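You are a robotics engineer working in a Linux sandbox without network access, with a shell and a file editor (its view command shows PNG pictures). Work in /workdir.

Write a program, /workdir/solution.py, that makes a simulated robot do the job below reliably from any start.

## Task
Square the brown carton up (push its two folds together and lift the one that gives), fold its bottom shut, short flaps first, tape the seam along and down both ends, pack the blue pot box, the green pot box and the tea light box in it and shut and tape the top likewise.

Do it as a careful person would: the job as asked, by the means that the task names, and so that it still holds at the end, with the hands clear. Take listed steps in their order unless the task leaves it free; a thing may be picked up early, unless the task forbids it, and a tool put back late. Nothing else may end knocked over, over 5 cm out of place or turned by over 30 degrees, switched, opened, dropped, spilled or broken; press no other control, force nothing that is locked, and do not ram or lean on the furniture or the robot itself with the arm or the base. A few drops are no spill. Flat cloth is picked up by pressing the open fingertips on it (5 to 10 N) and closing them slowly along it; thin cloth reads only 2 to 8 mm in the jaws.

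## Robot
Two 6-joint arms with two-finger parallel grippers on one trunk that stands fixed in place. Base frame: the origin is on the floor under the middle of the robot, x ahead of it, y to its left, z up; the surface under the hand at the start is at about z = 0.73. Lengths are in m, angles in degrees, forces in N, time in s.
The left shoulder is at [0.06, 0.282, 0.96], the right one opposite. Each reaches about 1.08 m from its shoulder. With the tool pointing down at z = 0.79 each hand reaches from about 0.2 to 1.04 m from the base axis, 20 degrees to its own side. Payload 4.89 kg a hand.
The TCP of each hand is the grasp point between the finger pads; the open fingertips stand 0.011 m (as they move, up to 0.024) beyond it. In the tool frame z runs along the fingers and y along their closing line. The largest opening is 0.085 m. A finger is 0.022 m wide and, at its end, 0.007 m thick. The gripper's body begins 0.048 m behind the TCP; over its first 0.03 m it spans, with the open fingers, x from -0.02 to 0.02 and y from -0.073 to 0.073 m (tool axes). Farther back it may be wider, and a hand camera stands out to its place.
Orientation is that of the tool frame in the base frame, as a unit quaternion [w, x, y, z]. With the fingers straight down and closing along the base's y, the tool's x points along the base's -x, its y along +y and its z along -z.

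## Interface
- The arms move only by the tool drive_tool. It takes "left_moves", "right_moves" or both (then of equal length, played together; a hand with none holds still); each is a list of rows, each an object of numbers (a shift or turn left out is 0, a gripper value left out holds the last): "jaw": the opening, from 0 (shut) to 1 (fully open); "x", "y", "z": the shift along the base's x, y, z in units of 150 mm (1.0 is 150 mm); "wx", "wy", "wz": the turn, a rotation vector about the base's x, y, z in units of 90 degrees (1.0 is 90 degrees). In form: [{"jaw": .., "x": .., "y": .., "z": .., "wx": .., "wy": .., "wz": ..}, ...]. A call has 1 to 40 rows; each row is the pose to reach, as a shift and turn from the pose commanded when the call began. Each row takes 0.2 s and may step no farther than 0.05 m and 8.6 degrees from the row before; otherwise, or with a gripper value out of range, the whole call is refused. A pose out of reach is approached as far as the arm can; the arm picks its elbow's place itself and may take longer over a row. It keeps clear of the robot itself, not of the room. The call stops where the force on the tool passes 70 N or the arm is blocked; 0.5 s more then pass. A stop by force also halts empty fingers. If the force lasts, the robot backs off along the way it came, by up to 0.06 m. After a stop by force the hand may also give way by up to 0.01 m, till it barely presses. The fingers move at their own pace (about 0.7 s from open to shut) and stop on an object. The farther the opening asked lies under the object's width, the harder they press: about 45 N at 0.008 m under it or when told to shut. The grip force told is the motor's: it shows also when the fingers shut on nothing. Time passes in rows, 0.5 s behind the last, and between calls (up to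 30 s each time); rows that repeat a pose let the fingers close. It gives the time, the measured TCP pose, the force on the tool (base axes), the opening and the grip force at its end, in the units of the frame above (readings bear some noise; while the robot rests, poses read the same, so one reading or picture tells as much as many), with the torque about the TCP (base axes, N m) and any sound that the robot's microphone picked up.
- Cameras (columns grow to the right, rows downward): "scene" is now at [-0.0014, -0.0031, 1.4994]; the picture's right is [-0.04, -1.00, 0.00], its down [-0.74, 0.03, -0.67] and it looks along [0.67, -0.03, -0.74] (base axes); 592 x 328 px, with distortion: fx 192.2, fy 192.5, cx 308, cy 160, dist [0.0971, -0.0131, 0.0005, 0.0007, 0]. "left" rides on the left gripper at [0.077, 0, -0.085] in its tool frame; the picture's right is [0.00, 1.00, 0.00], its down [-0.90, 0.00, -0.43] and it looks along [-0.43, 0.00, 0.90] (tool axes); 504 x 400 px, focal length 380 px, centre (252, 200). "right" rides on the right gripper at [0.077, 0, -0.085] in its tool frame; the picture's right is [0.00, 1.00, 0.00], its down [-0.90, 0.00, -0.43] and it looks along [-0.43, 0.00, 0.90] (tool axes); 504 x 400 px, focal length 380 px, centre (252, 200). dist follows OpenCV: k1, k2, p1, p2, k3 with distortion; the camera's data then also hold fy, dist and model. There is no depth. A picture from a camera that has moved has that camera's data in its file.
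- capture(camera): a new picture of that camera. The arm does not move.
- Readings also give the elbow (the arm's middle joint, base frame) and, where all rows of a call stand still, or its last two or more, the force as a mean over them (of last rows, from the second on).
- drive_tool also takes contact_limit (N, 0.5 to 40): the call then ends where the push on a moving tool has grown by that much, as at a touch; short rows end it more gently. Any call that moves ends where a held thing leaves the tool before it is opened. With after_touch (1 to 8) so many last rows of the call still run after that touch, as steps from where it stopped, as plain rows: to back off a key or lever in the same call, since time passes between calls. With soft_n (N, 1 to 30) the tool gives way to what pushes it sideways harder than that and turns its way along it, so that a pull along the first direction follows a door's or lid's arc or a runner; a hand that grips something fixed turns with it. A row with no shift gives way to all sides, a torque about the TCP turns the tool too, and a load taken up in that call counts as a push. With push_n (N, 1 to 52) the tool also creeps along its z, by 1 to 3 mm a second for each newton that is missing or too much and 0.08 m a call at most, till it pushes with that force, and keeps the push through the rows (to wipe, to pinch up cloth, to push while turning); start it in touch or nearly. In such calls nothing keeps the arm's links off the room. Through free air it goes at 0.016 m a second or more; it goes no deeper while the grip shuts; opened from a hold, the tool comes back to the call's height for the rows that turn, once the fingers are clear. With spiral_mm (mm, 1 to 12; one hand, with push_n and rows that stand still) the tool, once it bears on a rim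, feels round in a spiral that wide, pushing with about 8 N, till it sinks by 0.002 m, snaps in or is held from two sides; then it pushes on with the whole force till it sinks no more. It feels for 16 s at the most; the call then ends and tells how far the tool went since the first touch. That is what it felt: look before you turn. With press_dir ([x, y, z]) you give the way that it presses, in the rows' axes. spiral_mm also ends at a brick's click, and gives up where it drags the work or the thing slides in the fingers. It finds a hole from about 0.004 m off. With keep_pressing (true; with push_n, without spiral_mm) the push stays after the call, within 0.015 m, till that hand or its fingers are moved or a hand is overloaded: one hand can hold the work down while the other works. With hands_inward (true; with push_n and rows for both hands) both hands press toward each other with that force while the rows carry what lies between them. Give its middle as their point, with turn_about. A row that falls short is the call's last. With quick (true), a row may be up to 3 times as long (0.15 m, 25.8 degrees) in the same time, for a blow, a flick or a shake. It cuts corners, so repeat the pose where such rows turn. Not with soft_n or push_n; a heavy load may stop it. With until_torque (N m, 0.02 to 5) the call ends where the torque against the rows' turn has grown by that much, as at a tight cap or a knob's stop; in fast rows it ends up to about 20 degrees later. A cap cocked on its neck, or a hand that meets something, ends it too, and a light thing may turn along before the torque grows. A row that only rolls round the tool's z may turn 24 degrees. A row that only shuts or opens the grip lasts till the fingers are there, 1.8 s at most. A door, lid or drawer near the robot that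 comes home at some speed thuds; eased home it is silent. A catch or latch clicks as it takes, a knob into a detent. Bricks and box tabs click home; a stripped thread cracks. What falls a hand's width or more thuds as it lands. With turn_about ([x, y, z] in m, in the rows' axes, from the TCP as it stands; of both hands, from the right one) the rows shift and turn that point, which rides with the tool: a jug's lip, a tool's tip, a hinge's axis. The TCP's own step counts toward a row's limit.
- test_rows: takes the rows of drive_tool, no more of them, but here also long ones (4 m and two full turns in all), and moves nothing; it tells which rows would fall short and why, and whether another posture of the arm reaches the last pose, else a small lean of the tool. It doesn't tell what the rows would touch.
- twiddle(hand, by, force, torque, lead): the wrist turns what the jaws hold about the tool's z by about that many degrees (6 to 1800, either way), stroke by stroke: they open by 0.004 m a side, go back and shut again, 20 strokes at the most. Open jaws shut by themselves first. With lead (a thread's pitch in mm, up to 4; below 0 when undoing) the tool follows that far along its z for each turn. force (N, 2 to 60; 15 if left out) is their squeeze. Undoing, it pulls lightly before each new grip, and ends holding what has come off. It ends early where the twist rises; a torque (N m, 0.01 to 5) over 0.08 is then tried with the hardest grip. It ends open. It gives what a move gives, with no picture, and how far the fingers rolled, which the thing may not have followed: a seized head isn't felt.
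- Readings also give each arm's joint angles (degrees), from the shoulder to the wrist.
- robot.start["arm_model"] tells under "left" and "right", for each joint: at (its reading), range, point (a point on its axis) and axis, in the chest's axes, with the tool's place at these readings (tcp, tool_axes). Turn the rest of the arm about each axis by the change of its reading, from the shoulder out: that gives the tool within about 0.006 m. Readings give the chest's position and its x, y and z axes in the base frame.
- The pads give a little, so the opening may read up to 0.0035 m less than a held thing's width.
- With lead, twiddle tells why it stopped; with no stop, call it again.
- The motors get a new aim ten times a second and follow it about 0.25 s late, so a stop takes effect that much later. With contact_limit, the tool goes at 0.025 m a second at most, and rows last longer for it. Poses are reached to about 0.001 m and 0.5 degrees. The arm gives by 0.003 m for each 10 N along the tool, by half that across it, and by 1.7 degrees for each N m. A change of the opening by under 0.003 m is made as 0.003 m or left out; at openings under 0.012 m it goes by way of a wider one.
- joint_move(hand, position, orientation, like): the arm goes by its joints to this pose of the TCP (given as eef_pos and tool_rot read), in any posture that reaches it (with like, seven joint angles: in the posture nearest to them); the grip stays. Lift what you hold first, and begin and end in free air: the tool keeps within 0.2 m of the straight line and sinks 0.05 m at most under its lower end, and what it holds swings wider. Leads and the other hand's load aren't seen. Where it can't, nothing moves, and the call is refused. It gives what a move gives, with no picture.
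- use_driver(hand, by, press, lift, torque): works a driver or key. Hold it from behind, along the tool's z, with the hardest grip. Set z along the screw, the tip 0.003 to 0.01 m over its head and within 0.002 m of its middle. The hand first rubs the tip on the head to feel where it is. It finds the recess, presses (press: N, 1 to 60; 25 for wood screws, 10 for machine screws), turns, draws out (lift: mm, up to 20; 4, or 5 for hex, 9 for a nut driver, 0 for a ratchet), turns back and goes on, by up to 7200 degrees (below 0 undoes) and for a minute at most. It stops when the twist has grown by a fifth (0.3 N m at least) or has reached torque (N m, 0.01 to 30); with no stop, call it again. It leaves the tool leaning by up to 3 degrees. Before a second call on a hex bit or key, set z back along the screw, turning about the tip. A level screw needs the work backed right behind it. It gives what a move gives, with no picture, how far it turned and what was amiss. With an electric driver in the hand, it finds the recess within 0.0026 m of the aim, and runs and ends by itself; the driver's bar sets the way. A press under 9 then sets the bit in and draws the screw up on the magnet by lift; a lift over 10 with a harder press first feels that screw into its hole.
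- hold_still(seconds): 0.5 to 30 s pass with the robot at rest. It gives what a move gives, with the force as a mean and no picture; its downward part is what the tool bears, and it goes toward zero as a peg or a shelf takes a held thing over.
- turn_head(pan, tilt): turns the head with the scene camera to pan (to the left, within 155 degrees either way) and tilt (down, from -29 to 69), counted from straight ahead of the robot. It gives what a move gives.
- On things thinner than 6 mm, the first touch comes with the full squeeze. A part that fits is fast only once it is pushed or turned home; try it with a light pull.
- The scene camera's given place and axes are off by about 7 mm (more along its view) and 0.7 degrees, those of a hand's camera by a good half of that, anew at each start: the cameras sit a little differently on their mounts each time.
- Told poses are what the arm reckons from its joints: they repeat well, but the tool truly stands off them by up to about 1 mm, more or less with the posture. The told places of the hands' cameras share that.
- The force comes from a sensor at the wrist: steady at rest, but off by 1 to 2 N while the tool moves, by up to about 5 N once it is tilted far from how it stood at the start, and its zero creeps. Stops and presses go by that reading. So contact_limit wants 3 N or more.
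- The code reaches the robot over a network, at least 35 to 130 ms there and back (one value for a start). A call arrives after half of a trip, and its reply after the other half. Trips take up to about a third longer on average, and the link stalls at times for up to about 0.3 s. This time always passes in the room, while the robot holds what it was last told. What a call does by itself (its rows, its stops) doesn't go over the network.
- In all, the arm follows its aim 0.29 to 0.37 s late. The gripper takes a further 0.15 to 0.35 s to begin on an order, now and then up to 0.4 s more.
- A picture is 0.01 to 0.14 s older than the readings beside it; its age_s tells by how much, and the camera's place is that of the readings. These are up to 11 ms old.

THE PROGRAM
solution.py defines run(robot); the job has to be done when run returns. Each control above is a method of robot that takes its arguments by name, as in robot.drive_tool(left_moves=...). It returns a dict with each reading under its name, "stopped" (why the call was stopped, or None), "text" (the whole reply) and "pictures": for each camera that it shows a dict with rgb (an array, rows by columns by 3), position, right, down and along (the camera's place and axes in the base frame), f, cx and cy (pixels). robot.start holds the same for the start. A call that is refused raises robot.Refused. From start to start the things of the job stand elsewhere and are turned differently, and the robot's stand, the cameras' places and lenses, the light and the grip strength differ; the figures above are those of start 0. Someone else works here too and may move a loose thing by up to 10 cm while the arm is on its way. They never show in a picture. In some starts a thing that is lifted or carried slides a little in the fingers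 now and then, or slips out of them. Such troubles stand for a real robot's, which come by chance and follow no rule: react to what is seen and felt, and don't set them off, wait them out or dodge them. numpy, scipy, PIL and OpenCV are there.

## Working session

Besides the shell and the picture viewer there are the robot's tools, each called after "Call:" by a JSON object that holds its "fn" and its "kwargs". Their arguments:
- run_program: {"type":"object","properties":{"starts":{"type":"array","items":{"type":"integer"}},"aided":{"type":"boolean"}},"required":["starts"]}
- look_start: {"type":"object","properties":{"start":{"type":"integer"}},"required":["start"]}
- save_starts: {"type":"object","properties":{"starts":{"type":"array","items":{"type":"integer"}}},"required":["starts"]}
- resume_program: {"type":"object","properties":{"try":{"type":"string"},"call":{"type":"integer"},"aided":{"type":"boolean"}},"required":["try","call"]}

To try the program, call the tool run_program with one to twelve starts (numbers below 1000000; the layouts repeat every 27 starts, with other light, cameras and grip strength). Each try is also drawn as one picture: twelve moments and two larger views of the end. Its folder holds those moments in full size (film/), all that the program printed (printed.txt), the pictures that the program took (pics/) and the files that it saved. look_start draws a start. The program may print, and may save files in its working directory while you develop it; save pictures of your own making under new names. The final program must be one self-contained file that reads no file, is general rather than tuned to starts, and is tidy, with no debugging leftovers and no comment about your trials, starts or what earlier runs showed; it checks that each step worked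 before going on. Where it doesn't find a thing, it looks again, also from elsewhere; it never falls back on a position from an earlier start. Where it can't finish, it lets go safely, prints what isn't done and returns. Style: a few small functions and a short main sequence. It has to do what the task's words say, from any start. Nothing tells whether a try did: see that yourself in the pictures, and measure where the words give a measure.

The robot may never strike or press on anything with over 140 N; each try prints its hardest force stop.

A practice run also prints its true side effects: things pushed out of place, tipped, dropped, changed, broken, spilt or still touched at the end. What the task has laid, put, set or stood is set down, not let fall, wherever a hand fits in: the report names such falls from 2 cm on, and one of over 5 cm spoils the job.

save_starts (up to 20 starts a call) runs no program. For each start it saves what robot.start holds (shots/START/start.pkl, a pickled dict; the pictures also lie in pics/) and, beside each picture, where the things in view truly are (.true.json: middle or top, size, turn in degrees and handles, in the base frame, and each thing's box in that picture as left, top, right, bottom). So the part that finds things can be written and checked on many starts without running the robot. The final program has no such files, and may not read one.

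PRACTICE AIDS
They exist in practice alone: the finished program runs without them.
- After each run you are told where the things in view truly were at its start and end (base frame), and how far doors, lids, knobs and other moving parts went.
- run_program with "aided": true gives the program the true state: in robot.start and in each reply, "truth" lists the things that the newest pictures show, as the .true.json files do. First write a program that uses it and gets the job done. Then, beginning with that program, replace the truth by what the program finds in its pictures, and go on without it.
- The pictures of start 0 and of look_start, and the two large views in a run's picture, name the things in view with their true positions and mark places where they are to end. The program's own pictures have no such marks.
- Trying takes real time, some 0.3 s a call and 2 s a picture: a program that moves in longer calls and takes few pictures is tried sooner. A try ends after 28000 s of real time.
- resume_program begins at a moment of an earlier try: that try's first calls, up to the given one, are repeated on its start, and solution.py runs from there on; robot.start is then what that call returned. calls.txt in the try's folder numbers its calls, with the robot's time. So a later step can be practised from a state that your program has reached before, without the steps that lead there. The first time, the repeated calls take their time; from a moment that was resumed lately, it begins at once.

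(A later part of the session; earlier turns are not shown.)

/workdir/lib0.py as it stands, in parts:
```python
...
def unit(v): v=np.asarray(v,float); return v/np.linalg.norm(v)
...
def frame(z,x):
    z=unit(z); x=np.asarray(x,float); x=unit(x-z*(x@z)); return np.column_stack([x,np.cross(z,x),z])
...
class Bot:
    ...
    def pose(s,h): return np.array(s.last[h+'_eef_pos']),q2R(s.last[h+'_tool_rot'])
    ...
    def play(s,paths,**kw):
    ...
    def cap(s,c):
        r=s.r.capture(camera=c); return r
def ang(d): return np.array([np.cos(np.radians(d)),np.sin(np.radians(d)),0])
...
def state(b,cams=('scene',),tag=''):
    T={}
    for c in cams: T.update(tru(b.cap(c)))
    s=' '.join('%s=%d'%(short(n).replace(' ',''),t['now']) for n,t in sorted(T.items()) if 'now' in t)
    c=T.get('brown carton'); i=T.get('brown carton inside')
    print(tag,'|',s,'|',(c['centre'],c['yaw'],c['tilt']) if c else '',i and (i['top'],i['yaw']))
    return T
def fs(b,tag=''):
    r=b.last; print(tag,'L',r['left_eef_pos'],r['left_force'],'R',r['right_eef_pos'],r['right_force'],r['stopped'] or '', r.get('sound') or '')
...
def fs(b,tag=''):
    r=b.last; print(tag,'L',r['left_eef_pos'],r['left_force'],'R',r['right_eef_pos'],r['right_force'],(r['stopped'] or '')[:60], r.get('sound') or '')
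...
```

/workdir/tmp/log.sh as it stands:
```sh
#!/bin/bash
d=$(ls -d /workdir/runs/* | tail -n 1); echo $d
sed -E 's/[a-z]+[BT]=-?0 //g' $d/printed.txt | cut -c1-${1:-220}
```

View /workdir/tmp/m.png

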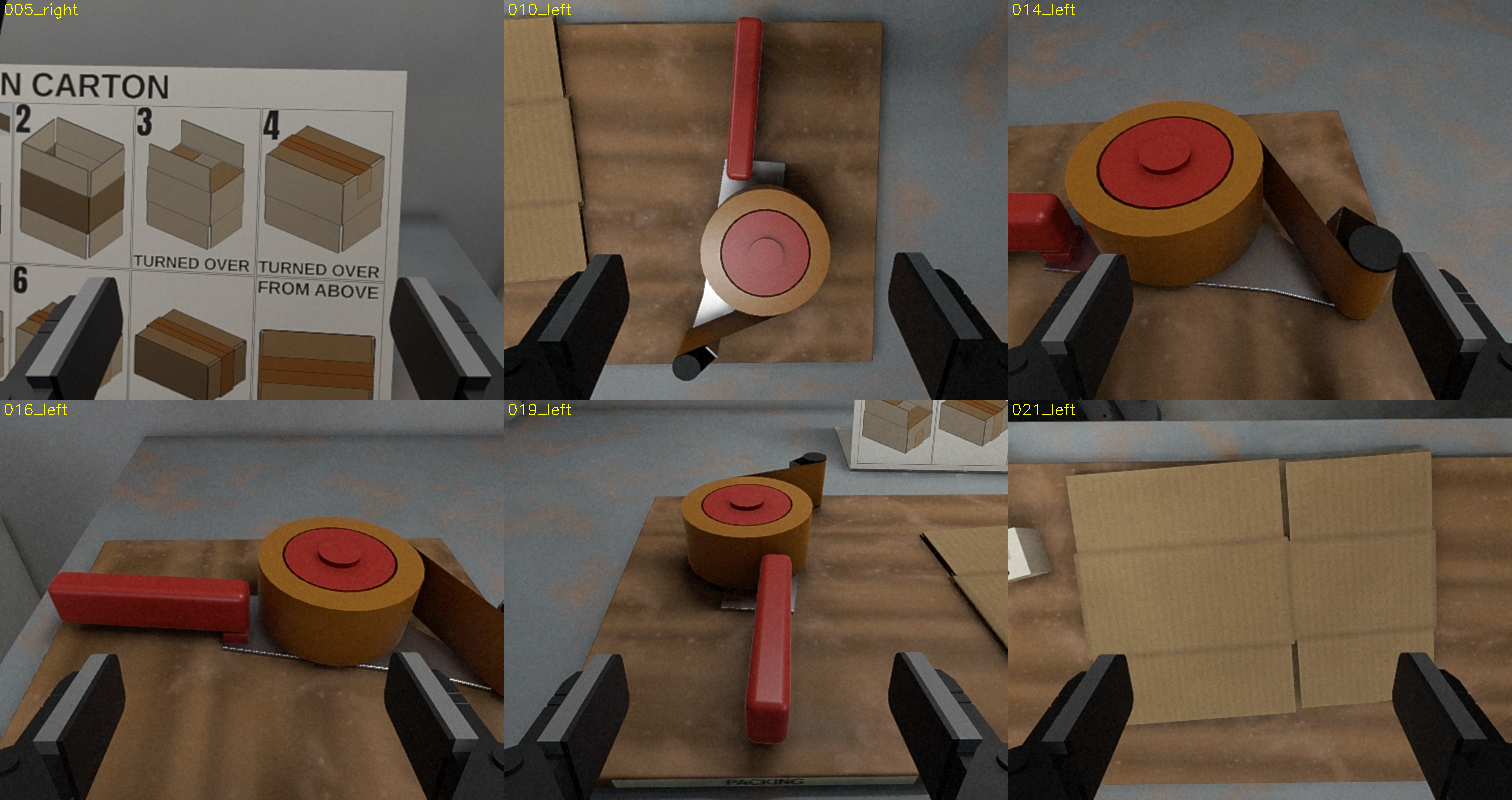

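View /workdir/tmp/m2.png

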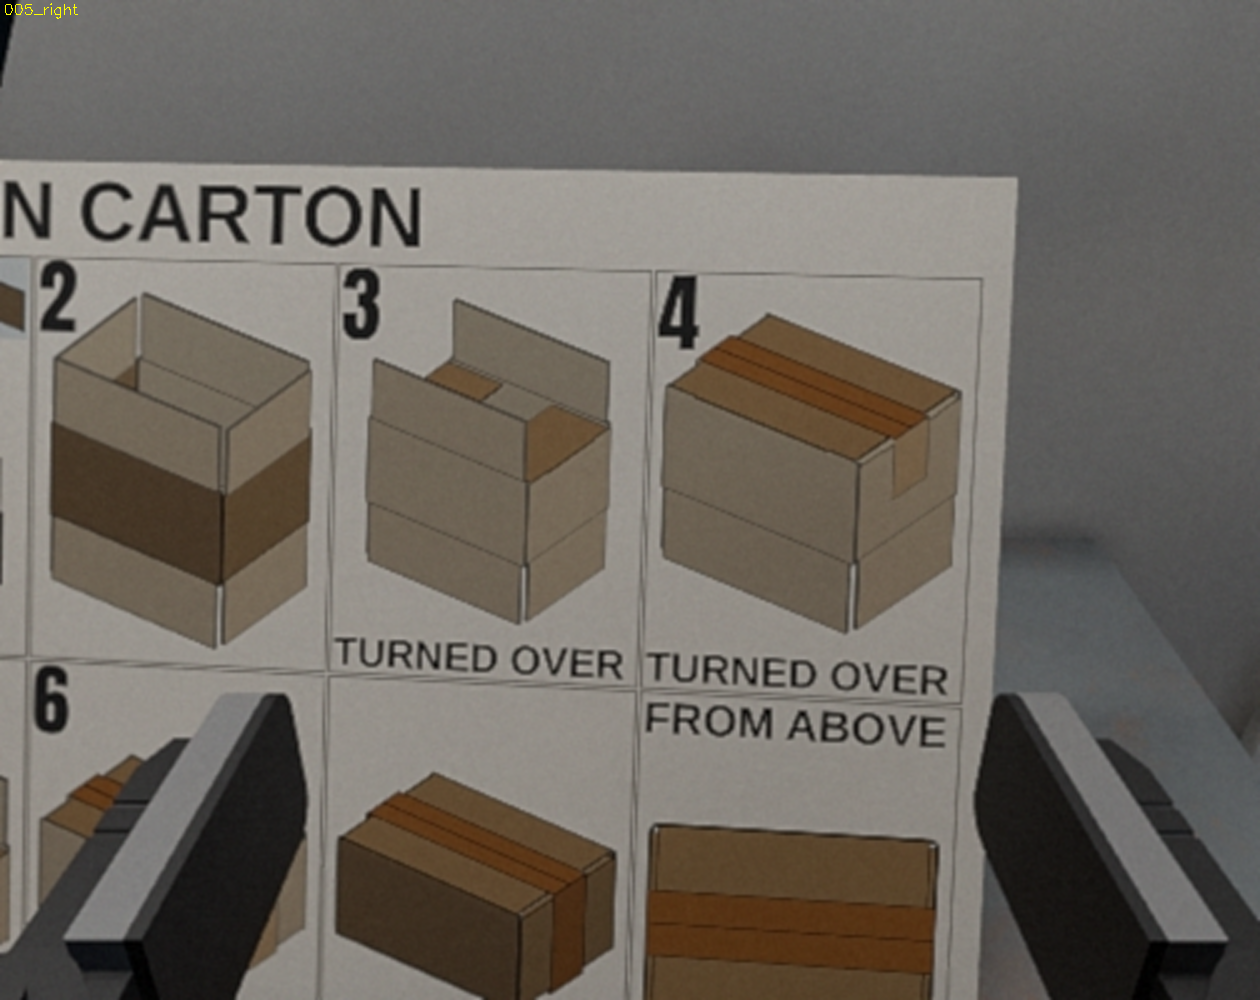

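```bash
cd /workdir; cat > solution.py <<'E'
import sys; sys.path.insert(0,'/workdir')
from lib0 import *
np.set_printoptions(precision=4,suppress=True)
def run(robot):
    b=Bot(robot)
    u=ang(-131); v=np.cross(Z,u); ZB=0.742
    C=np.array([-0.011,0,0.017])
    def hand(K,o,lam):
        l=np.radians(lam); R=frame(-Z*np.cos(l)-o*np.sin(l),o); return K-R@C,R,None
    pL,pR=b.pose('left')[0],b.pose('right')[0]
    KL=pL+u*0.011; KR=pR-u*0.011; print('span',(KR-KL)@u)
    H=(KL+KR)/2+u*0.03; H[2]=0.7652-0.017
    def both(th,be,d,lam,up=0):
        a,c=np.radians(th-be),np.radians(be)
        kl=H+0.2*(-u*np.cos(a)+Z*np.sin(a))+Z*up; kr=H+0.14*(u*np.cos(c)+Z*np.sin(c))+Z*up
        e=unit(kr-kl)
        return hand(kl+e*d,-u,lam),hand(kr-e*d,u,lam)
    def row(t): return both(t,np.interp(t,[0,15,50,180],[0,0,25,90]),np.interp(t,[0,10,30],[0.009,0.009,0.002]),np.interp(t,[20,60],[0,12]),np.interp(t,[20,50],[0,0.003]))
    def sweep(a,c):
        ths=np.arange(a,c,2.5*np.sign(c-a))+2.5*np.sign(c-a)
        rows=[row(t) for t in ths]; rows+=rows[-1:]*2
        b.play({'left':[r[0] for r in rows],'right':[r[1] for r in rows]})
        fs(b,'th %d'%c); return state(b)
    A=[0,15,30,45,60,75,90,80,70,60,50,60,75,90,105,120,135,125,115,105,95,85,75]
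    for a,c in zip(A,A[1:]):
        sweep(a,c)
        if c in (90,135): b.cap('left'); b.cap('right')
E
```

```text
(no output)
```

Call:
{"fn": "resume_program", "kwargs": {"try": "runs/011_start4", "call": 8, "aided": true}}

```text
start 4: the program ran to its end; ended at 61 s after 50 calls; force stops 0; side effects: none; picture: runs/012_start4/film.png
truly, at the start (base frame, m): brown carton middle [0.624, 0.172, 0.744], turned -131.0 degrees; blue pot box middle [0.505, -0.244, 0.763], turned -149.0 degrees; brown carton inside top [0.59, 0.202, 0.815], turned -131.0 degrees; green pot box middle [0.302, 0.008, 0.763], turned 87.0 degrees; tea light box middle [0.371, -0.048, 0.76], turned 59.0 degrees; brown carton right top flap middle [0.575, -0.01, 0.746], turned to -0.0 degrees (shut 90.0, open 0.0); brown carton back top flap middle [0.597, 0.01, 0.753], turned to 0.0 degrees (shut 90.0, open 0.0); brown carton left bottom flap middle [0.581, 0.249, 0.75], turned to 0.0 degrees (shut 90.0, open 0.0); brown carton right wall middle [0.512, 0.044, 0.746], turned to 2.0 degrees (shut 90.0, open 0.0); brown carton front bottom flap middle [0.559, 0.229, 0.744], turned to 0.0 degrees (shut 90.0, open 0.0); brown carton back wall middle [0.532, 0.067, 0.753], turned to 178.0 degrees (shut 90.0, open 0.0); brown carton left wall middle [0.644, 0.195, 0.75], turned to 2.0 degrees (shut 90.0, open 0.0); red tape gun middle [0.843, 0.333, 0.771], turned -50.0 degrees; carton leaflet middle [0.842, -0.158, 0.863], turned -138.0 degrees; brown carton left top flap middle [0.706, 0.141, 0.75], turned to 0.0 degrees (shut 90.0, open 0.0); brown carton back bottom flap middle [0.467, 0.123, 0.753], turned to 0.0 degrees (shut 90.0, open 0.0)
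truly, at the end (base frame, m): brown carton middle [0.627, 0.177, 0.744], turned -131.0 degrees; blue pot box middle [0.505, -0.244, 0.763], turned -149.0 degrees; brown carton inside top [0.593, 0.206, 0.815], turned -131.0 degrees; green pot box middle [0.302, 0.008, 0.763], turned 87.0 degrees; tea light box middle [0.371, -0.048, 0.76], turned 59.0 degrees; brown carton right wall middle [0.524, 0.059, 0.788], turned to 38.3 degrees (shut 90.0, open 0.0); brown carton left wall middle [0.657, 0.212, 0.791], turned to 38.3 degrees (shut 90.0, open 0.0); brown carton back wall middle [0.555, 0.094, 0.834], turned to 141.7 degrees (shut 90.0, open 0.0); brown carton right top flap middle [0.586, 0.005, 0.787], turned to 0.0 degrees (shut 90.0, open 0.0); brown carton right bottom flap middle [0.462, 0.113, 0.787], turned to -0.0 degrees (shut 90.0, open 0.0); brown carton left top flap middle [0.719, 0.158, 0.791], turned to 0.1 degrees (shut 90.0, open 0.0); brown carton left bottom flap middle [0.595, 0.266, 0.791], turned to 0.1 degrees (shut 90.0, open 0.0); brown carton back top flap middle [0.62, 0.038, 0.834], turned to 0.0 degrees (shut 90.0, open 0.0); brown carton back bottom flap middle [0.49, 0.151, 0.834], turned to 0.0 degrees (shut 90.0, open 0.0); brown carton front top flap middle [0.692, 0.12, 0.744], turned to -0.0 degrees (shut 90.0, open 0.0); brown carton front bottom flap middle [0.562, 0.234, 0.744], turned to -0.0 degrees (shut 90.0, open 0.0)
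truly, parts that move: brown carton right top flap turns from 90 (shut) to 0 (open) degrees: -0 at the start, -0 to -0 on the way, 0 at the end; brown carton back top flap turns from 90 (shut) to 0 (open) degrees: 0 at the start, 0 to 0 on the way, 0 at the end; brown carton left bottom flap turns from 90 (shut) to 0 (open) degrees: 0 at the start, 0 to 0.1 on the way, 0.1 at the end; brown carton right wall turns from 90 (shut) to 0 (open) degrees: 2 at the start, 2 to 93.6 on the way, 38.3 at the end; brown carton front bottom flap turns from 90 (shut) to 0 (open) degrees: 0 at the start, 0 to 0 on the way, -0 at the end; brown carton back wall turns from 90 (shut) to 0 (open) degrees: 178 at the start, 86.4 to 178 on the way, 141.7 at the end; brown carton left wall turns from 90 (shut) to 0 (open) degrees: 2 at the start, 2 to 93.6 on the way, 38.3 at the end; brown carton left top flap turns from 90 (shut) to 0 (open) degrees: 0 at the start, 0 to 0.1 on the way, 0.1 at the end
backW=139 frontB=0 frontT=0 leftB=0 leftT=0 leftW=40 rightB=0 rightT=0 rightW=40 | ([0.624, 0.174, 0.744], -131.0, 0) ([0.59, 0.203, 0.815], -131.0)
th 90 L [0.6594, 0.2138, 0.9063] [0.2, -0.1, 0.0] R [0.4861, 0.0134, 0.8644] [-1.1, -0.4, -0.6]  
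 | backB=0 backT=0 backW=140 frontB=0 frontT=0 leftB=0 leftT=0 leftW=39 rightB=0 rightT=0 rightW=39 | ([0.627, 0.177, 0.744], -131.0, 0) ([0.593, 0.206, 0.815], -131.0)
th 105 L [0.6467, 0.1983, 0.9238] [-0.1, 0.5, -0.1] R [0.4951, 0.024, 0.8772] [-1.4, -0.3, 0.0]  
 | backB=0 backT=0 backW=140 frontB=0 frontT=0 leftB=0 leftT=0 leftW=39 rightB=0 rightT=0 rightW=39 |  ([0.593, 0.206, 0.815], -131.0)
th 120 L [0.6324, 0.182, 0.9378] [-0.1, 0.2, 0.0] R [0.5047, 0.035, 0.8872] [-1.0, -0.1, -0.1]  
 | backB=0 backT=0 backW=140 frontB=0 frontT=0 leftB=0 leftT=0 leftW=39 rightB=0 rightT=0 rightW=39 |  ([0.593, 0.206, 0.815], -131.0)
th 135 L [0.6171, 0.1649, 0.9498] [0.2, 0.2, -0.1] R [0.5152, 0.0472, 0.8957] [-1.4, -0.3, -0.6]  
 | backB=0 backT=0 backW=140 frontB=0 frontT=0 leftB=0 leftT=0 leftW=39 rightB=0 rightT=0 rightW=39 |  ([0.593, 0.206, 0.815], -131.0)
th 125 L [0.6276, 0.1764, 0.9426] [-0.7, -0.2, -0.3] R [0.5079, 0.0394, 0.8901] [-0.6, 1.5, 0.4]  
 | backB=0 backT=0 backW=140 frontB=0 frontT=0 leftB=0 leftT=0 leftW=39 rightB=0 rightT=0 rightW=39 |  ([0.593, 0.206, 0.815], -131.0)
th 115 L [0.6374, 0.1878, 0.9331] [-0.1, 0.0, 0.6] R [0.5017, 0.0314, 0.884] [-0.5, 0.5, -0.3]  
 | backB=0 backT=0 backW=140 frontB=0 frontT=0 leftB=0 leftT=0 leftW=39 rightB=0 rightT=0 rightW=39 |  ([0.593, 0.206, 0.815], -131.0)
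th 105 L [0.6468, 0.1984, 0.9235] [-0.3, 0.0, 0.1] R [0.4949, 0.0238, 0.877] [-0.5, 0.3, 0.1]  
 | backB=0 backT=0 backW=140 frontB=0 frontT=0 leftB=0 leftT=0 leftW=39 rightB=0 rightT=0 rightW=39 |  ([0.593, 0.206, 0.815], -131.0)
th 95 L [0.6552, 0.2083, 0.9127] [0.3, 0.1, 0.5] R [0.4886, 0.0172, 0.8688] [-0.4, 0.6, 0.0]  
 | backB=0 backT=0 backW=140 frontB=0 frontT=0 leftB=0 leftT=0 leftW=39 rightB=0 rightT=0 rightW=39 |  ([0.593, 0.206, 0.815], -131.0)
th 85 L [0.6637, 0.218, 0.9004] [-0.2, -0.1, 0.3] R [0.483, 0.0104, 0.86] [-0.7, 0.8, 0.8]  
 | backB=0 backT=0 backW=140 frontB=0 frontT=0 leftB=0 leftT=0 leftW=39 rightB=0 rightT=0 rightW=39 |  ([0.593, 0.206, 0.815], -131.0)
th 75 L [0.6711, 0.2265, 0.8868] [-0.3, 0.5, 0.5] R [0.478, 0.0044, 0.8509] [-0.9, 0.6, 0.2]  
 | backB=0 backT=0 backW=141 frontB=0 frontT=0 leftB=0 leftT=0 leftW=38 rightB=0 rightT=0 rightW=38 |  ([0.593, 0.206, 0.815], -131.0)
```

```bash
cd /workdir; bash tmp/log.sh | head -30; ls runs/012_start4/pics | grep -v json | tr '\n' ' '
```

```text
/workdir/runs/012_start4
span 0.33908860963367976
th 15 L [0.6928, 0.2504, 0.8224] [28.0, 34.6, 10.0] R [0.46, -0.0161, 0.7639] [-32.9, -39.0, 6.1]  
 | backW=162 leftW=18 rightW=18 | ([0.622, 0.171, 0.772], -131.0, 16) ([0.575, 0.185, 0.841], -131.0)
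th 30 L [0.6905, 0.2475, 0.8364] [18.9, 24.1, 10.7] R [0.4618, -0.0136, 0.7921] [-19.9, -22.6, 5.3]  
 | backW=145 leftW=34 rightW=34 | ([0.621, 0.169, 0.78], -131.0, 21) ([0.57, 0.179, 0.847], -131.0)
th 45 L [0.6825, 0.2385, 0.8455] [5.9, 6.8, 3.2] R [0.4709, -0.0037, 0.8188] [-4.5, -4.9, 2.8]  
 | backW=119 leftW=60 rightW=60 | ([0.613, 0.159, 0.785], -131.0, 24) None
th 60 L [0.6765, 0.2319, 0.8574] [1.7, 1.9, -0.9] R [0.4752, 0.0011, 0.8328] [-2.7, -1.9, -0.8] stopped in row 5 (left hand): the held thing left the tool;  
 | backW=108 leftW=71 rightW=71 | ([0.608, 0.154, 0.792], -131.0, 28) None
th 75 L [0.6714, 0.2265, 0.8872] [1.6, 1.8, -0.8] R [0.4773, 0.0038, 0.8507] [-2.2, -1.6, -0.9]  
 | backW=102 leftW=77 rightW=77 | ([0.606, 0.152, 0.814], -131.0, 33) None
th 90 L [0.6601, 0.2138, 0.9059] [1.4, 1.7, -0.7] R [0.4856, 0.0133, 0.8643] [-2.4, -0.7, -0.5]  
 | backW=86 leftW=93 rightW=93 | ([0.599, 0.144, 0.823], -131.0, 40) None
th 80 L [0.6679, 0.2222, 0.8938] [0.5, 0.8, -0.1] R [0.4806, 0.0068, 0.8556] [-1.4, 0.0, 0.0]  
 | backW=96 leftW=83 rightW=83 | ([0.604, 0.149, 0.817], -131.0, 35) None
th 70 L [0.6748, 0.2307, 0.88] [0.6, 0.7, -0.4] R [0.4751, 0.0013, 0.8453] [-1.1, -0.4, -0.2]  
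 | backW=107 leftW=72 rightW=72 | ([0.607, 0.154, 0.81], -131.0, 30) None
th 60 L [0.6808, 0.2374, 0.8653] [0.3, 0.2, -0.5] R [0.4714, -0.0033, 0.8351] [-1.1, -0.7, 0.1]  
 | backW=116 leftW=63 rightW=63 | ([0.611, 0.158, 0.802], -131.0, 26) None
th 50 L [0.6854, 0.2428, 0.8509] [-0.4, 0.2, 0.4] R [0.4678, -0.0075, 0.8251] [-0.6, 0.2, 0.4]  
 | backW=140 leftW=39 rightW=39 | ([0.619, 0.168, 0.744], -131.0, 0) ([0.585, 0.197, 0.815], -131.0)
th 60 L [0.6807, 0.2374, 0.865] [-0.1, 0.4, 0.0] R [0.4713, -0.0033, 0.8357] [-0.9, -0.5, -1.0]  
 | backW=140 leftW=39 rightW=39 | ([0.619, 0.168, 0.744], -131.0, 0) ([0.585, 0.197, 0.815], -131.0)
th 75 L [0.6714, 0.2265, 0.8869] [-0.1, 0.2, -0.1] R [0.4781, 0.0048, 0.8508] [-1.1, 0.1, -0.5]  
 | backW=139 leftW=40 rightW=40 | ([0.624, 0.174, 0.744], -131.0, 0) ([0.59, 0.203, 0.815], -131.0)
th 90 L [0.6594, 0.2138, 0.9063] [0.2, -0.1, 0.0] R [0.4861, 0.0134, 0.8644] [-1.1, -0.4, -0.6]  
 | backW=140 leftW=39 rightW=39 | ([0.627, 0.177, 0.744], -131.0, 0) ([0.593, 0.206, 0.815], -131.0)
th 105 L [0.6467, 0.1983, 0.9238] [-0.1, 0.5, -0.1] R [0.4951, 0.024, 0.8772] [-1.4, -0.3, 0.0]  
 | backW=140 leftW=39 rightW=39 |  ([0.593, 0.206, 0.815], -131.0)
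013_scene.png 015_scene.png 017_scene.png 019_scene.png 021_scene.png 023_scene.png 024_left.png 025_right.png 027_scene.png 029_scene.png 031_scene.png 033_scene.png 035_scene.png 037_scene.png 039_scene.png 040_left.png 041_right.png 043_scene.png 045_scene.png 047_scene.png 048_left.png 049_right.png 051_scene.png 053_scene.png 055_scene.png 057_scene.png 059_scene.png 061_scene.png 
```

```bash
cd /workdir; python3 - <<'E'
s=open('lib0.py').read()
s+='''
import re
def play2(b,paths,**kw):
    """like play, but goes on after a 'held thing left' stop"""
    while True:
        n=len(next(iter(paths.values())))
        r=b.play({h:p[:40] for h,p in paths.items()},**kw)
        k=40
        if r['stopped']:
            m=re.search(r'row (\\d+)',r['stopped'])
            if 'left the tool' not in r['stopped'] or not m: return r
            k=max(1,int(m.group(1))-1); print('  (stop:',r['stopped'][:150],')')
        if k>=n: return r
        paths={h:p[k:] for h,p in paths.items()}
'''
open('lib0.py','w').write(s)
s=open('solution.py').read()
s=s.replace("b.play({'left':[r[0]","play2(b,{'left':[r[0]").replace("[0,10,30],[0.009,0.009,0.002]","[0,5,20],[0.009,0.007,0.0]")
s=s.replace("A=[0,15,30,45,60,75,90,80,70,60,50,60,75,90,105,120,135,125,115,105,95,85,75]","A=[0,15,30,60,90,105,120,135,125,115,105,95,85,75,65,55]")
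open('solution.py','w').write(s)
E
```

```text
(no output)
```

Call:
{"fn": "resume_program", "kwargs": {"try": "runs/011_start4", "call": 8, "aided": true}}

```text
start 4: the program ran to its end; ended at 49 s after 35 calls; force stops 0; side effects: carton left is still touched; picture: runs/013_start4/film.png
truly, at the start (base frame, m): brown carton middle [0.624, 0.172, 0.744], turned -131.0 degrees; blue pot box middle [0.505, -0.244, 0.763], turned -149.0 degrees; brown carton inside top [0.59, 0.202, 0.815], turned -131.0 degrees; green pot box middle [0.302, 0.008, 0.763], turned 87.0 degrees; tea light box middle [0.371, -0.048, 0.76], turned 59.0 degrees; brown carton right top flap middle [0.575, -0.01, 0.746], turned to -0.0 degrees (shut 90.0, open 0.0); brown carton back top flap middle [0.597, 0.01, 0.753], turned to 0.0 degrees (shut 90.0, open 0.0); brown carton left bottom flap middle [0.581, 0.249, 0.75], turned to 0.0 degrees (shut 90.0, open 0.0); brown carton right wall middle [0.512, 0.044, 0.746], turned to 2.0 degrees (shut 90.0, open 0.0); brown carton front bottom flap middle [0.559, 0.229, 0.744], turned to 0.0 degrees (shut 90.0, open 0.0); brown carton back wall middle [0.532, 0.067, 0.753], turned to 178.0 degrees (shut 90.0, open 0.0); brown carton left wall middle [0.644, 0.195, 0.75], turned to 2.0 degrees (shut 90.0, open 0.0); red tape gun middle [0.843, 0.333, 0.771], turned -50.0 degrees; carton leaflet middle [0.842, -0.158, 0.863], turned -138.0 degrees; brown carton left top flap middle [0.706, 0.141, 0.75], turned to 0.0 degrees (shut 90.0, open 0.0); brown carton back bottom flap middle [0.467, 0.123, 0.753], turned to 0.0 degrees (shut 90.0, open 0.0)
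truly, at the end (base frame, m): brown carton middle [0.619, 0.161, 0.79], turned -131.0 degrees; blue pot box middle [0.505, -0.244, 0.763], turned -149.0 degrees; brown carton inside top [0.563, 0.165, 0.854], turned -131.0 degrees; green pot box middle [0.302, 0.008, 0.763], turned 87.0 degrees; tea light box middle [0.371, -0.048, 0.76], turned 59.0 degrees; brown carton left wall middle [0.644, 0.19, 0.888], turned to 71.3 degrees (shut 90.0, open 0.0); brown carton right wall middle [0.526, 0.055, 0.792], turned to 71.3 degrees (shut 90.0, open 0.0); brown carton left bottom flap middle [0.582, 0.244, 0.888], turned to 0.0 degrees (shut 90.0, open 0.0); brown carton left top flap middle [0.706, 0.136, 0.888], turned to 0.0 degrees (shut 90.0, open 0.0); brown carton right bottom flap middle [0.464, 0.109, 0.792], turned to -0.0 degrees (shut 90.0, open 0.0); brown carton right top flap middle [0.588, 0.0, 0.792], turned to 0.0 degrees (shut 90.0, open 0.0); brown carton back wall middle [0.551, 0.083, 0.89], turned to 108.7 degrees (shut 90.0, open 0.0); brown carton front bottom flap middle [0.554, 0.218, 0.79], turned to 0.0 degrees (shut 90.0, open 0.0); brown carton front top flap middle [0.684, 0.104, 0.79], turned to 0.0 degrees (shut 90.0, open 0.0); brown carton back bottom flap middle [0.486, 0.14, 0.89], turned to 0.0 degrees (shut 90.0, open 0.0); brown carton back top flap middle [0.616, 0.027, 0.89], turned to 0.0 degrees (shut 90.0, open 0.0)
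truly, parts that move: brown carton right top flap turns from 90 (shut) to 0 (open) degrees: -0 at the start, -0 to -0 on the way, 0 at the end; brown carton back top flap turns from 90 (shut) to 0 (open) degrees: 0 at the start, 0 to 0 on the way, 0 at the end; brown carton left bottom flap turns from 90 (shut) to 0 (open) degrees: 0 at the start, 0 to 0 on the way, 0 at the end; brown carton right wall turns from 90 (shut) to 0 (open) degrees: 2 at the start, 2 to 135 on the way, 71.3 at the end; brown carton front bottom flap turns from 90 (shut) to 0 (open) degrees: 0 at the start, 0 to 0 on the way, 0 at the end; brown carton back wall turns from 90 (shut) to 0 (open) degrees: 178 at the start, 45 to 178 on the way, 108.7 at the end; brown carton left wall turns from 90 (shut) to 0 (open) degrees: 2 at the start, 2 to 135.1 on the way, 71.3 at the end; brown carton left top flap turns from 90 (shut) to 0 (open) degrees: 0 at the start, 0 to 0 on the way, 0 at the end
31 rightB=0 rightT=0 rightW=131 | ([0.583, 0.118, 0.836], -131.0, 55) ([0.51, 0.103, 0.877], -131.0)
th 135 L [0.6211, 0.1672, 0.9561] [23.2, 27.4, 12.4] R [0.513, 0.0449, 0.8871] [-24.3, -27.0, -13.4]  
 | backB=0 backT=0 backW=45 frontB=0 frontT=0 leftB=0 leftT=0 leftW=135 rightB=0 rightT=0 rightW=135 | ([0.586, 0.121, 0.847], -131.0, 65) ([0.509, 0.101, 0.878], -131.0)
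th 125 L [0.6238, 0.171, 0.9422] [4.2, 3.6, 2.3] R [0.5123, 0.0432, 0.8895] [-4.9, -3.0, -2.0]  
 | backB=0 backT=0 backW=45 frontB=0 frontT=0 leftB=0 leftT=0 leftW=135 rightB=0 rightT=0 rightW=135 | ([0.581, 0.116, 0.839], -131.0, 58) ([0.508, 0.099, 0.878], -131.0)
  (stop: stopped in row 3 (left hand): the held thing left the tool; the commanded pose is now the measured one )
th 115 L [0.6388, 0.1894, 0.934] [0.6, 0.6, 0.0] R [0.5, 0.0296, 0.8834] [-1.3, -0.5, -1.3]  
 | backB=0 backT=0 backW=62 frontB=0 frontT=0 leftB=0 leftT=0 leftW=118 rightB=0 rightT=0 rightW=118 | ([0.593, 0.131, 0.833], -131.0, 54) None
th 105 L [0.6484, 0.2002, 0.9241] [0.1, 0.2, 0.0] R [0.4938, 0.0221, 0.8764] [-1.4, 0.1, 0.3]  
 | backB=0 backT=0 backW=72 frontB=0 frontT=0 leftB=0 leftT=0 leftW=107 rightB=0 rightT=0 rightW=107 | ([0.602, 0.141, 0.824], -131.0, 54) None
th 95 L [0.657, 0.2106, 0.913] [0.3, 0.6, 0.4] R [0.4876, 0.0149, 0.8689] [-1.1, 0.6, 0.3]  
 | backB=0 backT=0 backW=82 frontB=0 frontT=0 leftB=0 leftT=0 leftW=97 rightB=0 rightT=0 rightW=97 | ([0.606, 0.147, 0.818], -131.0, 49) None
th 85 L [0.6658, 0.2197, 0.9007] [0.7, 0.7, 0.3] R [0.4815, 0.0083, 0.8597] [-0.7, 0.3, 0.1]  
 | backB=0 backT=0 backW=93 frontB=0 frontT=0 leftB=0 leftT=0 leftW=86 rightB=0 rightT=0 rightW=86 | ([0.611, 0.151, 0.812], -131.0, 44) None
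th 75 L [0.6726, 0.2281, 0.8872] [0.8, 0.6, 1.2] R [0.4763, 0.0025, 0.8511] [-0.7, 0.4, 0.7]  
 | backB=0 backT=0 backW=102 frontB=0 frontT=0 leftB=0 leftT=0 leftW=77 rightB=0 rightT=0 rightW=77 | ([0.614, 0.155, 0.805], -131.0, 38) ([0.551, 0.151, 0.862], -131.0)
th 65 L [0.6793, 0.2356, 0.8727] [0.5, 0.6, 0.3] R [0.4718, -0.0032, 0.8411] [-0.5, 1.3, 0.7]  
 | backB=0 backT=0 backW=108 frontB=0 frontT=0 leftB=0 leftT=0 leftW=71 rightB=0 rightT=0 rightW=71 | ([0.617, 0.159, 0.798], -131.0, 33) ([0.557, 0.158, 0.858], -131.0)
th 55 L [0.6847, 0.2419, 0.8582] [0.1, 0.1, 0.0] R [0.468, -0.0072, 0.83] [-0.6, 0.1, 0.8]  
 | backB=0 backT=0 backW=108 frontB=0 frontT=0 leftB=0 leftT=0 leftW=71 rightB=0 rightT=0 rightW=71 | ([0.619, 0.161, 0.79], -131.0, 28) ([0.563, 0.165, 0.854], -131.0)
```

```bash
cd /workdir; bash tmp/log.sh | head -40; ls runs/013_start4/pics | grep -v json | tr '\n' ' '
```

```text
/workdir/runs/013_start4
span 0.33908860963367976
th 15 L [0.6933, 0.2512, 0.8202] [20.6, 24.9, 6.4] R [0.4598, -0.0162, 0.7638] [-21.4, -24.0, 1.6]  
 | backW=162 leftW=17 rightW=17 | ([0.622, 0.171, 0.771], -131.0, 16) ([0.576, 0.185, 0.84], -131.0)
th 30 L [0.6908, 0.2476, 0.8353] [15.3, 20.6, 7.3] R [0.4613, -0.0141, 0.7915] [-16.5, -18.1, 2.7]  
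 | backW=146 leftW=34 rightW=34 | ([0.621, 0.169, 0.779], -131.0, 21) ([0.571, 0.179, 0.846], -131.0)
th 60 L [0.6764, 0.2311, 0.8632] [2.1, 1.5, -0.1] R [0.4758, 0.0011, 0.836] [-2.8, -1.2, -1.0]  
 | backW=106 leftW=73 rightW=73 | ([0.612, 0.152, 0.794], -131.0, 30) None
th 90 L [0.6551, 0.207, 0.9049] [1.6, 1.4, -0.5] R [0.4905, 0.0185, 0.8652] [-2.8, -0.6, -1.1]  
 | backW=78 leftW=101 rightW=101 | ([0.599, 0.138, 0.818], -131.0, 44) None
th 105 L [0.6419, 0.1926, 0.9216] [1.6, 1.3, -0.3] R [0.5, 0.0285, 0.8773] [-2.0, -0.6, -0.2]  
 | backW=63 leftW=116 rightW=116 | ([0.592, 0.129, 0.827], -131.0, 50) None
th 120 L [0.6283, 0.1762, 0.9361] [1.2, 1.1, 0.1] R [0.5091, 0.0401, 0.8876] [-2.5, -0.7, -1.1]  
 | backW=49 leftW=131 rightW=131 | ([0.583, 0.118, 0.836], -131.0, 55) ([0.51, 0.103, 0.877], -131.0)
th 135 L [0.6211, 0.1672, 0.9561] [23.2, 27.4, 12.4] R [0.513, 0.0449, 0.8871] [-24.3, -27.0, -13.4]  
 | backW=45 leftW=135 rightW=135 | ([0.586, 0.121, 0.847], -131.0, 65) ([0.509, 0.101, 0.878], -131.0)
th 125 L [0.6238, 0.171, 0.9422] [4.2, 3.6, 2.3] R [0.5123, 0.0432, 0.8895] [-4.9, -3.0, -2.0]  
 | backW=45 leftW=135 rightW=135 | ([0.581, 0.116, 0.839], -131.0, 58) ([0.508, 0.099, 0.878], -131.0)
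  (stop: stopped in row 3 (left hand): the held thing left the tool; the commanded pose is now the measured one )
th 115 L [0.6388, 0.1894, 0.934] [0.6, 0.6, 0.0] R [0.5, 0.0296, 0.8834] [-1.3, -0.5, -1.3]  
 | backW=62 leftW=118 rightW=118 | ([0.593, 0.131, 0.833], -131.0, 54) None
th 105 L [0.6484, 0.2002, 0.9241] [0.1, 0.2, 0.0] R [0.4938, 0.0221, 0.8764] [-1.4, 0.1, 0.3]  
 | backW=72 leftW=107 rightW=107 | ([0.602, 0.141, 0.824], -131.0, 54) None
th 95 L [0.657, 0.2106, 0.913] [0.3, 0.6, 0.4] R [0.4876, 0.0149, 0.8689] [-1.1, 0.6, 0.3]  
 | backW=82 leftW=97 rightW=97 | ([0.606, 0.147, 0.818], -131.0, 49) None
th 85 L [0.6658, 0.2197, 0.9007] [0.7, 0.7, 0.3] R [0.4815, 0.0083, 0.8597] [-0.7, 0.3, 0.1]  
 | backW=93 leftW=86 rightW=86 | ([0.611, 0.151, 0.812], -131.0, 44) None
th 75 L [0.6726, 0.2281, 0.8872] [0.8, 0.6, 1.2] R [0.4763, 0.0025, 0.8511] [-0.7, 0.4, 0.7]  
 | backW=102 leftW=77 rightW=77 | ([0.614, 0.155, 0.805], -131.0, 38) ([0.551, 0.151, 0.862], -131.0)
th 65 L [0.6793, 0.2356, 0.8727] [0.5, 0.6, 0.3] R [0.4718, -0.0032, 0.8411] [-0.5, 1.3, 0.7]  
 | backW=108 leftW=71 rightW=71 | ([0.617, 0.159, 0.798], -131.0, 33) ([0.557, 0.158, 0.858], -131.0)
th 55 L [0.6847, 0.2419, 0.8582] [0.1, 0.1, 0.0] R [0.468, -0.0072, 0.83] [-0.6, 0.1, 0.8]  
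 | backW=108 leftW=71 rightW=71 | ([0.619, 0.161, 0.79], -131.0, 28) ([0.563, 0.165, 0.854], -131.0)
014_scene.png 016_scene.png 018_scene.png 020_scene.png 021_left.png 022_right.png 024_scene.png 026_scene.png 028_scene.png 029_left.png 030_right.png 032_scene.png 035_scene.png 037_scene.png 039_scene.png 041_scene.png 043_scene.png 045_scene.png 047_scene.png 
```

```bash
cd /workdir
sed -n 12,30p runs/013_start4/calls.txt; python3 - <<'E'
s=open('/workdir/solution.py').read()
a=s.index("    pL,pR=b.pose"); c=s.index("    def both")
s=s[:a]+"    H=(np.array([0.6971,0.2562,0])+np.array([0.4603,-0.0162,0]))/2+u*0.03; H[2]=0.7652-0.017\n"+s[c:]
a=s.index("    A=[")
s=s[:a]+'''    robot.hold_still(seconds=30); robot.hold_still(seconds=30); state(b)
    for a,c in ((120,85),(85,75),(75,70),(70,122.5),(122.5,75),(75,122.5),(122.5,75),(75,70),(70,65),(65,60)): sweep(a,c)
    robot.hold_still(seconds=30); state(b)
'''
open('/workdir/solution.py','w').write(s)
E
```

```text
12 17.4 s capture
13 21.6 s drive_tool
14 21.6 s capture
15 25.1 s drive_tool
16 25.2 s capture
17 25.2 s capture
18 25.3 s capture
19 27.6 s drive_tool
20 27.6 s capture
21 29.9 s drive_tool
22 30.0 s capture
23 32.9 s drive_tool
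24 33.0 s capture
25 33.0 s capture
26 33.1 s capture
27 35.0 s drive_tool
28 35.0 s capture
29 36.0 s drive_tool
30 37.5 s drive_tool
```

Call:
{"fn": "resume_program", "kwargs": {"try": "runs/013_start4", "call": 25, "aided": true}}

```text
start 4: the program ran to its end; ended at 158 s after 26 calls; force stops 0; side effects: carton is still touched; carton back is still touched; picture: runs/014_start4/film.png
truly, at the start (base frame, m): brown carton middle [0.624, 0.172, 0.744], turned -131.0 degrees; blue pot box middle [0.505, -0.244, 0.763], turned -149.0 degrees; brown carton inside top [0.59, 0.202, 0.815], turned -131.0 degrees; green pot box middle [0.302, 0.008, 0.763], turned 87.0 degrees; tea light box middle [0.371, -0.048, 0.76], turned 59.0 degrees; brown carton right top flap middle [0.575, -0.01, 0.746], turned to -0.0 degrees (shut 90.0, open 0.0); brown carton back top flap middle [0.597, 0.01, 0.753], turned to 0.0 degrees (shut 90.0, open 0.0); brown carton left bottom flap middle [0.581, 0.249, 0.75], turned to 0.0 degrees (shut 90.0, open 0.0); brown carton right wall middle [0.512, 0.044, 0.746], turned to 2.0 degrees (shut 90.0, open 0.0); brown carton front bottom flap middle [0.559, 0.229, 0.744], turned to 0.0 degrees (shut 90.0, open 0.0); brown carton back wall middle [0.532, 0.067, 0.753], turned to 178.0 degrees (shut 90.0, open 0.0); brown carton left wall middle [0.644, 0.195, 0.75], turned to 2.0 degrees (shut 90.0, open 0.0); red tape gun middle [0.843, 0.333, 0.771], turned -50.0 degrees; carton leaflet middle [0.842, -0.158, 0.863], turned -138.0 degrees; brown carton left top flap middle [0.706, 0.141, 0.75], turned to 0.0 degrees (shut 90.0, open 0.0); brown carton back bottom flap middle [0.467, 0.123, 0.753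], turned to 0.0 degrees (shut 90.0, open 0.0)
truly, at the end (base frame, m): brown carton middle [0.618, 0.161, 0.795], turned -131.0 degrees; blue pot box middle [0.505, -0.244, 0.763], turned -149.0 degrees; brown carton inside top [0.56, 0.162, 0.857], turned -131.0 degrees; green pot box middle [0.302, 0.008, 0.763], turned 87.0 degrees; tea light box middle [0.371, -0.048, 0.76], turned 59.0 degrees; brown carton left wall middle [0.633, 0.179, 0.884], turned to 59.4 degrees (shut 90.0, open 0.0); brown carton right wall middle [0.52, 0.048, 0.776], turned to 59.4 degrees (shut 90.0, open 0.0); brown carton back wall middle [0.536, 0.066, 0.865], turned to 120.6 degrees (shut 90.0, open 0.0); brown carton left bottom flap middle [0.571, 0.233, 0.884], turned to 0.0 degrees (shut 90.0, open 0.0); brown carton left top flap middle [0.696, 0.125, 0.884], turned to 0.0 degrees (shut 90.0, open 0.0); brown carton right bottom flap middle [0.458, 0.103, 0.776], turned to -0.0 degrees (shut 90.0, open 0.0); brown carton right top flap middle [0.582, -0.005, 0.776], turned to 0.0 degrees (shut 90.0, open 0.0); brown carton back bottom flap middle [0.47, 0.123, 0.865], turned to 0.0 degrees (shut 90.0, open 0.0); brown carton back top flap middle [0.601, 0.01, 0.865], turned to 0.0 degrees (shut 90.0, open 0.0); brown carton front bottom flap middle [0.553, 0.218, 0.795], turned to 0.0 degrees (shut 90.0, open 0.0); brown carton front top flap middle [0.683, 0.104, 0.795], turned to -0.0 degrees (shut 90.0, open 0.0)
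truly, parts that move: brown carton right top flap turns from 90 (shut) to 0 (open) degrees: -0 at the start, -0 to -0 on the way, 0 at the end; brown carton back top flap turns from 90 (shut) to 0 (open) degrees: 0 at the start, 0 to 0 on the way, 0 at the end; brown carton left bottom flap turns from 90 (shut) to 0 (open) degrees: 0 at the start, 0 to 0 on the way, 0 at the end; brown carton right wall turns from 90 (shut) to 0 (open) degrees: 2 at the start, 2 to 135 on the way, 59.4 at the end; brown carton front bottom flap turns from 90 (shut) to 0 (open) degrees: 0 at the start, 0 to 0 on the way, 0 at the end; brown carton back wall turns from 90 (shut) to 0 (open) degrees: 178 at the start, 45 to 178 on the way, 120.6 at the end; brown carton left wall turns from 90 (shut) to 0 (open) degrees: 2 at the start, 2 to 135.1 on the way, 59.4 at the end; brown carton left top flap turns from 90 (shut) to 0 (open) degrees: 0 at the start, 0 to 0 on the way, 0 at the end
 L [0.6722, 0.2279, 0.8878] [0.4, 0.6, 0.0] R [0.4769, 0.0031, 0.8507] [-1.2, 0.1, 0.2]  
 | backB=0 backT=0 backW=102 frontB=0 frontT=0 leftB=0 leftT=0 leftW=77 rightB=0 rightT=0 rightW=77 | ([0.613, 0.155, 0.806], -131.0, 39) ([0.55, 0.151, 0.862], -131.0)
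th 70 L [0.676, 0.2321, 0.8801] [0.1, 0.1, 0.3] R [0.4742, -0.0002, 0.8458] [-0.6, 1.0, 0.3]  
 | backB=0 backT=0 backW=107 frontB=0 frontT=0 leftB=0 leftT=0 leftW=72 rightB=0 rightT=0 rightW=72 | ([0.615, 0.157, 0.802], -131.0, 36) ([0.554, 0.155, 0.86], -131.0)
th 122 L [0.6315, 0.1811, 0.9412] [0.5, 1.4, -0.2] R [0.5051, 0.036, 0.8875] [-1.2, 0.1, -0.7]  
 | backB=0 backT=0 backW=55 frontB=0 frontT=0 leftB=0 leftT=0 leftW=124 rightB=0 rightT=0 rightW=124 | ([0.593, 0.133, 0.833], -131.0, 63) None
th 75 L [0.6727, 0.2286, 0.8886] [2.8, 2.8, 3.5] R [0.4762, 0.0021, 0.8513] [-1.9, -0.8, 1.6]  
 | backB=0 backT=0 backW=104 frontB=0 frontT=0 leftB=0 leftT=0 leftW=75 rightB=0 rightT=0 rightW=75 | ([0.614, 0.157, 0.807], -131.0, 39) ([0.55, 0.152, 0.862], -131.0)
th 122 L [0.6318, 0.1808, 0.9404] [1.0, 1.5, -0.1] R [0.5048, 0.0356, 0.8887] [-2.0, -2.3, 1.5]  
 | backB=0 backT=0 backW=56 frontB=0 frontT=0 leftB=0 leftT=0 leftW=123 rightB=0 rightT=0 rightW=123 | ([0.594, 0.134, 0.832], -131.0, 63) None
th 75 L [0.673, 0.2288, 0.888] [1.9, 2.5, 2.7] R [0.4767, 0.0026, 0.8513] [-2.3, 0.1, 1.4]  
 | backB=0 backT=0 backW=105 frontB=0 frontT=0 leftB=0 leftT=0 leftW=74 rightB=0 rightT=0 rightW=74 | ([0.614, 0.157, 0.806], -131.0, 39) ([0.551, 0.152, 0.862], -131.0)
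th 70 L [0.6762, 0.2323, 0.8811] [2.0, 2.3, 2.2] R [0.4743, -0.0002, 0.8461] [-2.5, -0.8, 1.5]  
 | backB=0 backT=0 backW=110 frontB=0 frontT=0 leftB=0 leftT=0 leftW=69 rightB=0 rightT=0 rightW=69 | ([0.615, 0.158, 0.803], -131.0, 36) ([0.554, 0.155, 0.86], -131.0)
th 65 L [0.6796, 0.2362, 0.8732] [2.2, 3.4, 2.9] R [0.472, -0.0028, 0.8413] [-2.4, -0.4, 1.6]  
 | backB=0 backT=0 backW=115 frontB=0 frontT=0 leftB=0 leftT=0 leftW=64 rightB=0 rightT=0 rightW=64 | ([0.617, 0.16, 0.799], -131.0, 34) ([0.557, 0.159, 0.859], -131.0)
th 60 L [0.6822, 0.2393, 0.8661] [1.8, 2.4, 2.0] R [0.4699, -0.0047, 0.8357] [-2.1, -0.3, 1.7]  
 | backB=0 backT=0 backW=120 frontB=0 frontT=0 leftB=0 leftT=0 leftW=59 rightB=0 rightT=0 rightW=59 | ([0.618, 0.161, 0.795], -131.0, 31) ([0.56, 0.162, 0.857], -131.0)
 | backB=0 backT=0 backW=120 frontB=0 frontT=0 leftB=0 leftT=0 leftW=59 rightB=0 rightT=0 rightW=59 | ([0.618, 0.161, 0.795], -131.0, 31) ([0.56, 0.162, 0.857], -131.0)
```

```bash
cd /workdir; bash tmp/log.sh | head -40
```

```text
/workdir/runs/014_start4
 | backW=45 leftW=135 rightW=135 | ([0.586, 0.121, 0.847], -131.0, 65) ([0.509, 0.101, 0.878], -131.0)
  (stop: stopped in row 4 (left hand): the held thing left the tool; the commanded pose is now the measured one )
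th 85 L [0.6647, 0.2189, 0.9006] [0.3, 0.2, 0.4] R [0.4818, 0.0085, 0.8601] [-0.5, 0.0, -0.1]  
 | backW=92 leftW=87 rightW=87 | ([0.609, 0.151, 0.812], -131.0, 43) None
th 75 L [0.6722, 0.2279, 0.8878] [0.4, 0.6, 0.0] R [0.4769, 0.0031, 0.8507] [-1.2, 0.1, 0.2]  
 | backW=102 leftW=77 rightW=77 | ([0.613, 0.155, 0.806], -131.0, 39) ([0.55, 0.151, 0.862], -131.0)
th 70 L [0.676, 0.2321, 0.8801] [0.1, 0.1, 0.3] R [0.4742, -0.0002, 0.8458] [-0.6, 1.0, 0.3]  
 | backW=107 leftW=72 rightW=72 | ([0.615, 0.157, 0.802], -131.0, 36) ([0.554, 0.155, 0.86], -131.0)
th 122 L [0.6315, 0.1811, 0.9412] [0.5, 1.4, -0.2] R [0.5051, 0.036, 0.8875] [-1.2, 0.1, -0.7]  
 | backW=55 leftW=124 rightW=124 | ([0.593, 0.133, 0.833], -131.0, 63) None
th 75 L [0.6727, 0.2286, 0.8886] [2.8, 2.8, 3.5] R [0.4762, 0.0021, 0.8513] [-1.9, -0.8, 1.6]  
 | backW=104 leftW=75 rightW=75 | ([0.614, 0.157, 0.807], -131.0, 39) ([0.55, 0.152, 0.862], -131.0)
th 122 L [0.6318, 0.1808, 0.9404] [1.0, 1.5, -0.1] R [0.5048, 0.0356, 0.8887] [-2.0, -2.3, 1.5]  
 | backW=56 leftW=123 rightW=123 | ([0.594, 0.134, 0.832], -131.0, 63) None
th 75 L [0.673, 0.2288, 0.888] [1.9, 2.5, 2.7] R [0.4767, 0.0026, 0.8513] [-2.3, 0.1, 1.4]  
 | backW=105 leftW=74 rightW=74 | ([0.614, 0.157, 0.806], -131.0, 39) ([0.551, 0.152, 0.862], -131.0)
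th 70 L [0.6762, 0.2323, 0.8811] [2.0, 2.3, 2.2] R [0.4743, -0.0002, 0.8461] [-2.5, -0.8, 1.5]  
 | backW=110 leftW=69 rightW=69 | ([0.615, 0.158, 0.803], -131.0, 36) ([0.554, 0.155, 0.86], -131.0)
th 65 L [0.6796, 0.2362, 0.8732] [2.2, 3.4, 2.9] R [0.472, -0.0028, 0.8413] [-2.4, -0.4, 1.6]  
 | backW=115 leftW=64 rightW=64 | ([0.617, 0.16, 0.799], -131.0, 34) ([0.557, 0.159, 0.859], -131.0)
th 60 L [0.6822, 0.2393, 0.8661] [1.8, 2.4, 2.0] R [0.4699, -0.0047, 0.8357] [-2.1, -0.3, 1.7]  
 | backW=120 leftW=59 rightW=59 | ([0.618, 0.161, 0.795], -131.0, 31) ([0.56, 0.162, 0.857], -131.0)
 | backW=120 leftW=59 rightW=59 | ([0.618, 0.161, 0.795], -131.0, 31) ([0.56, 0.162, 0.857], -131.0)
```

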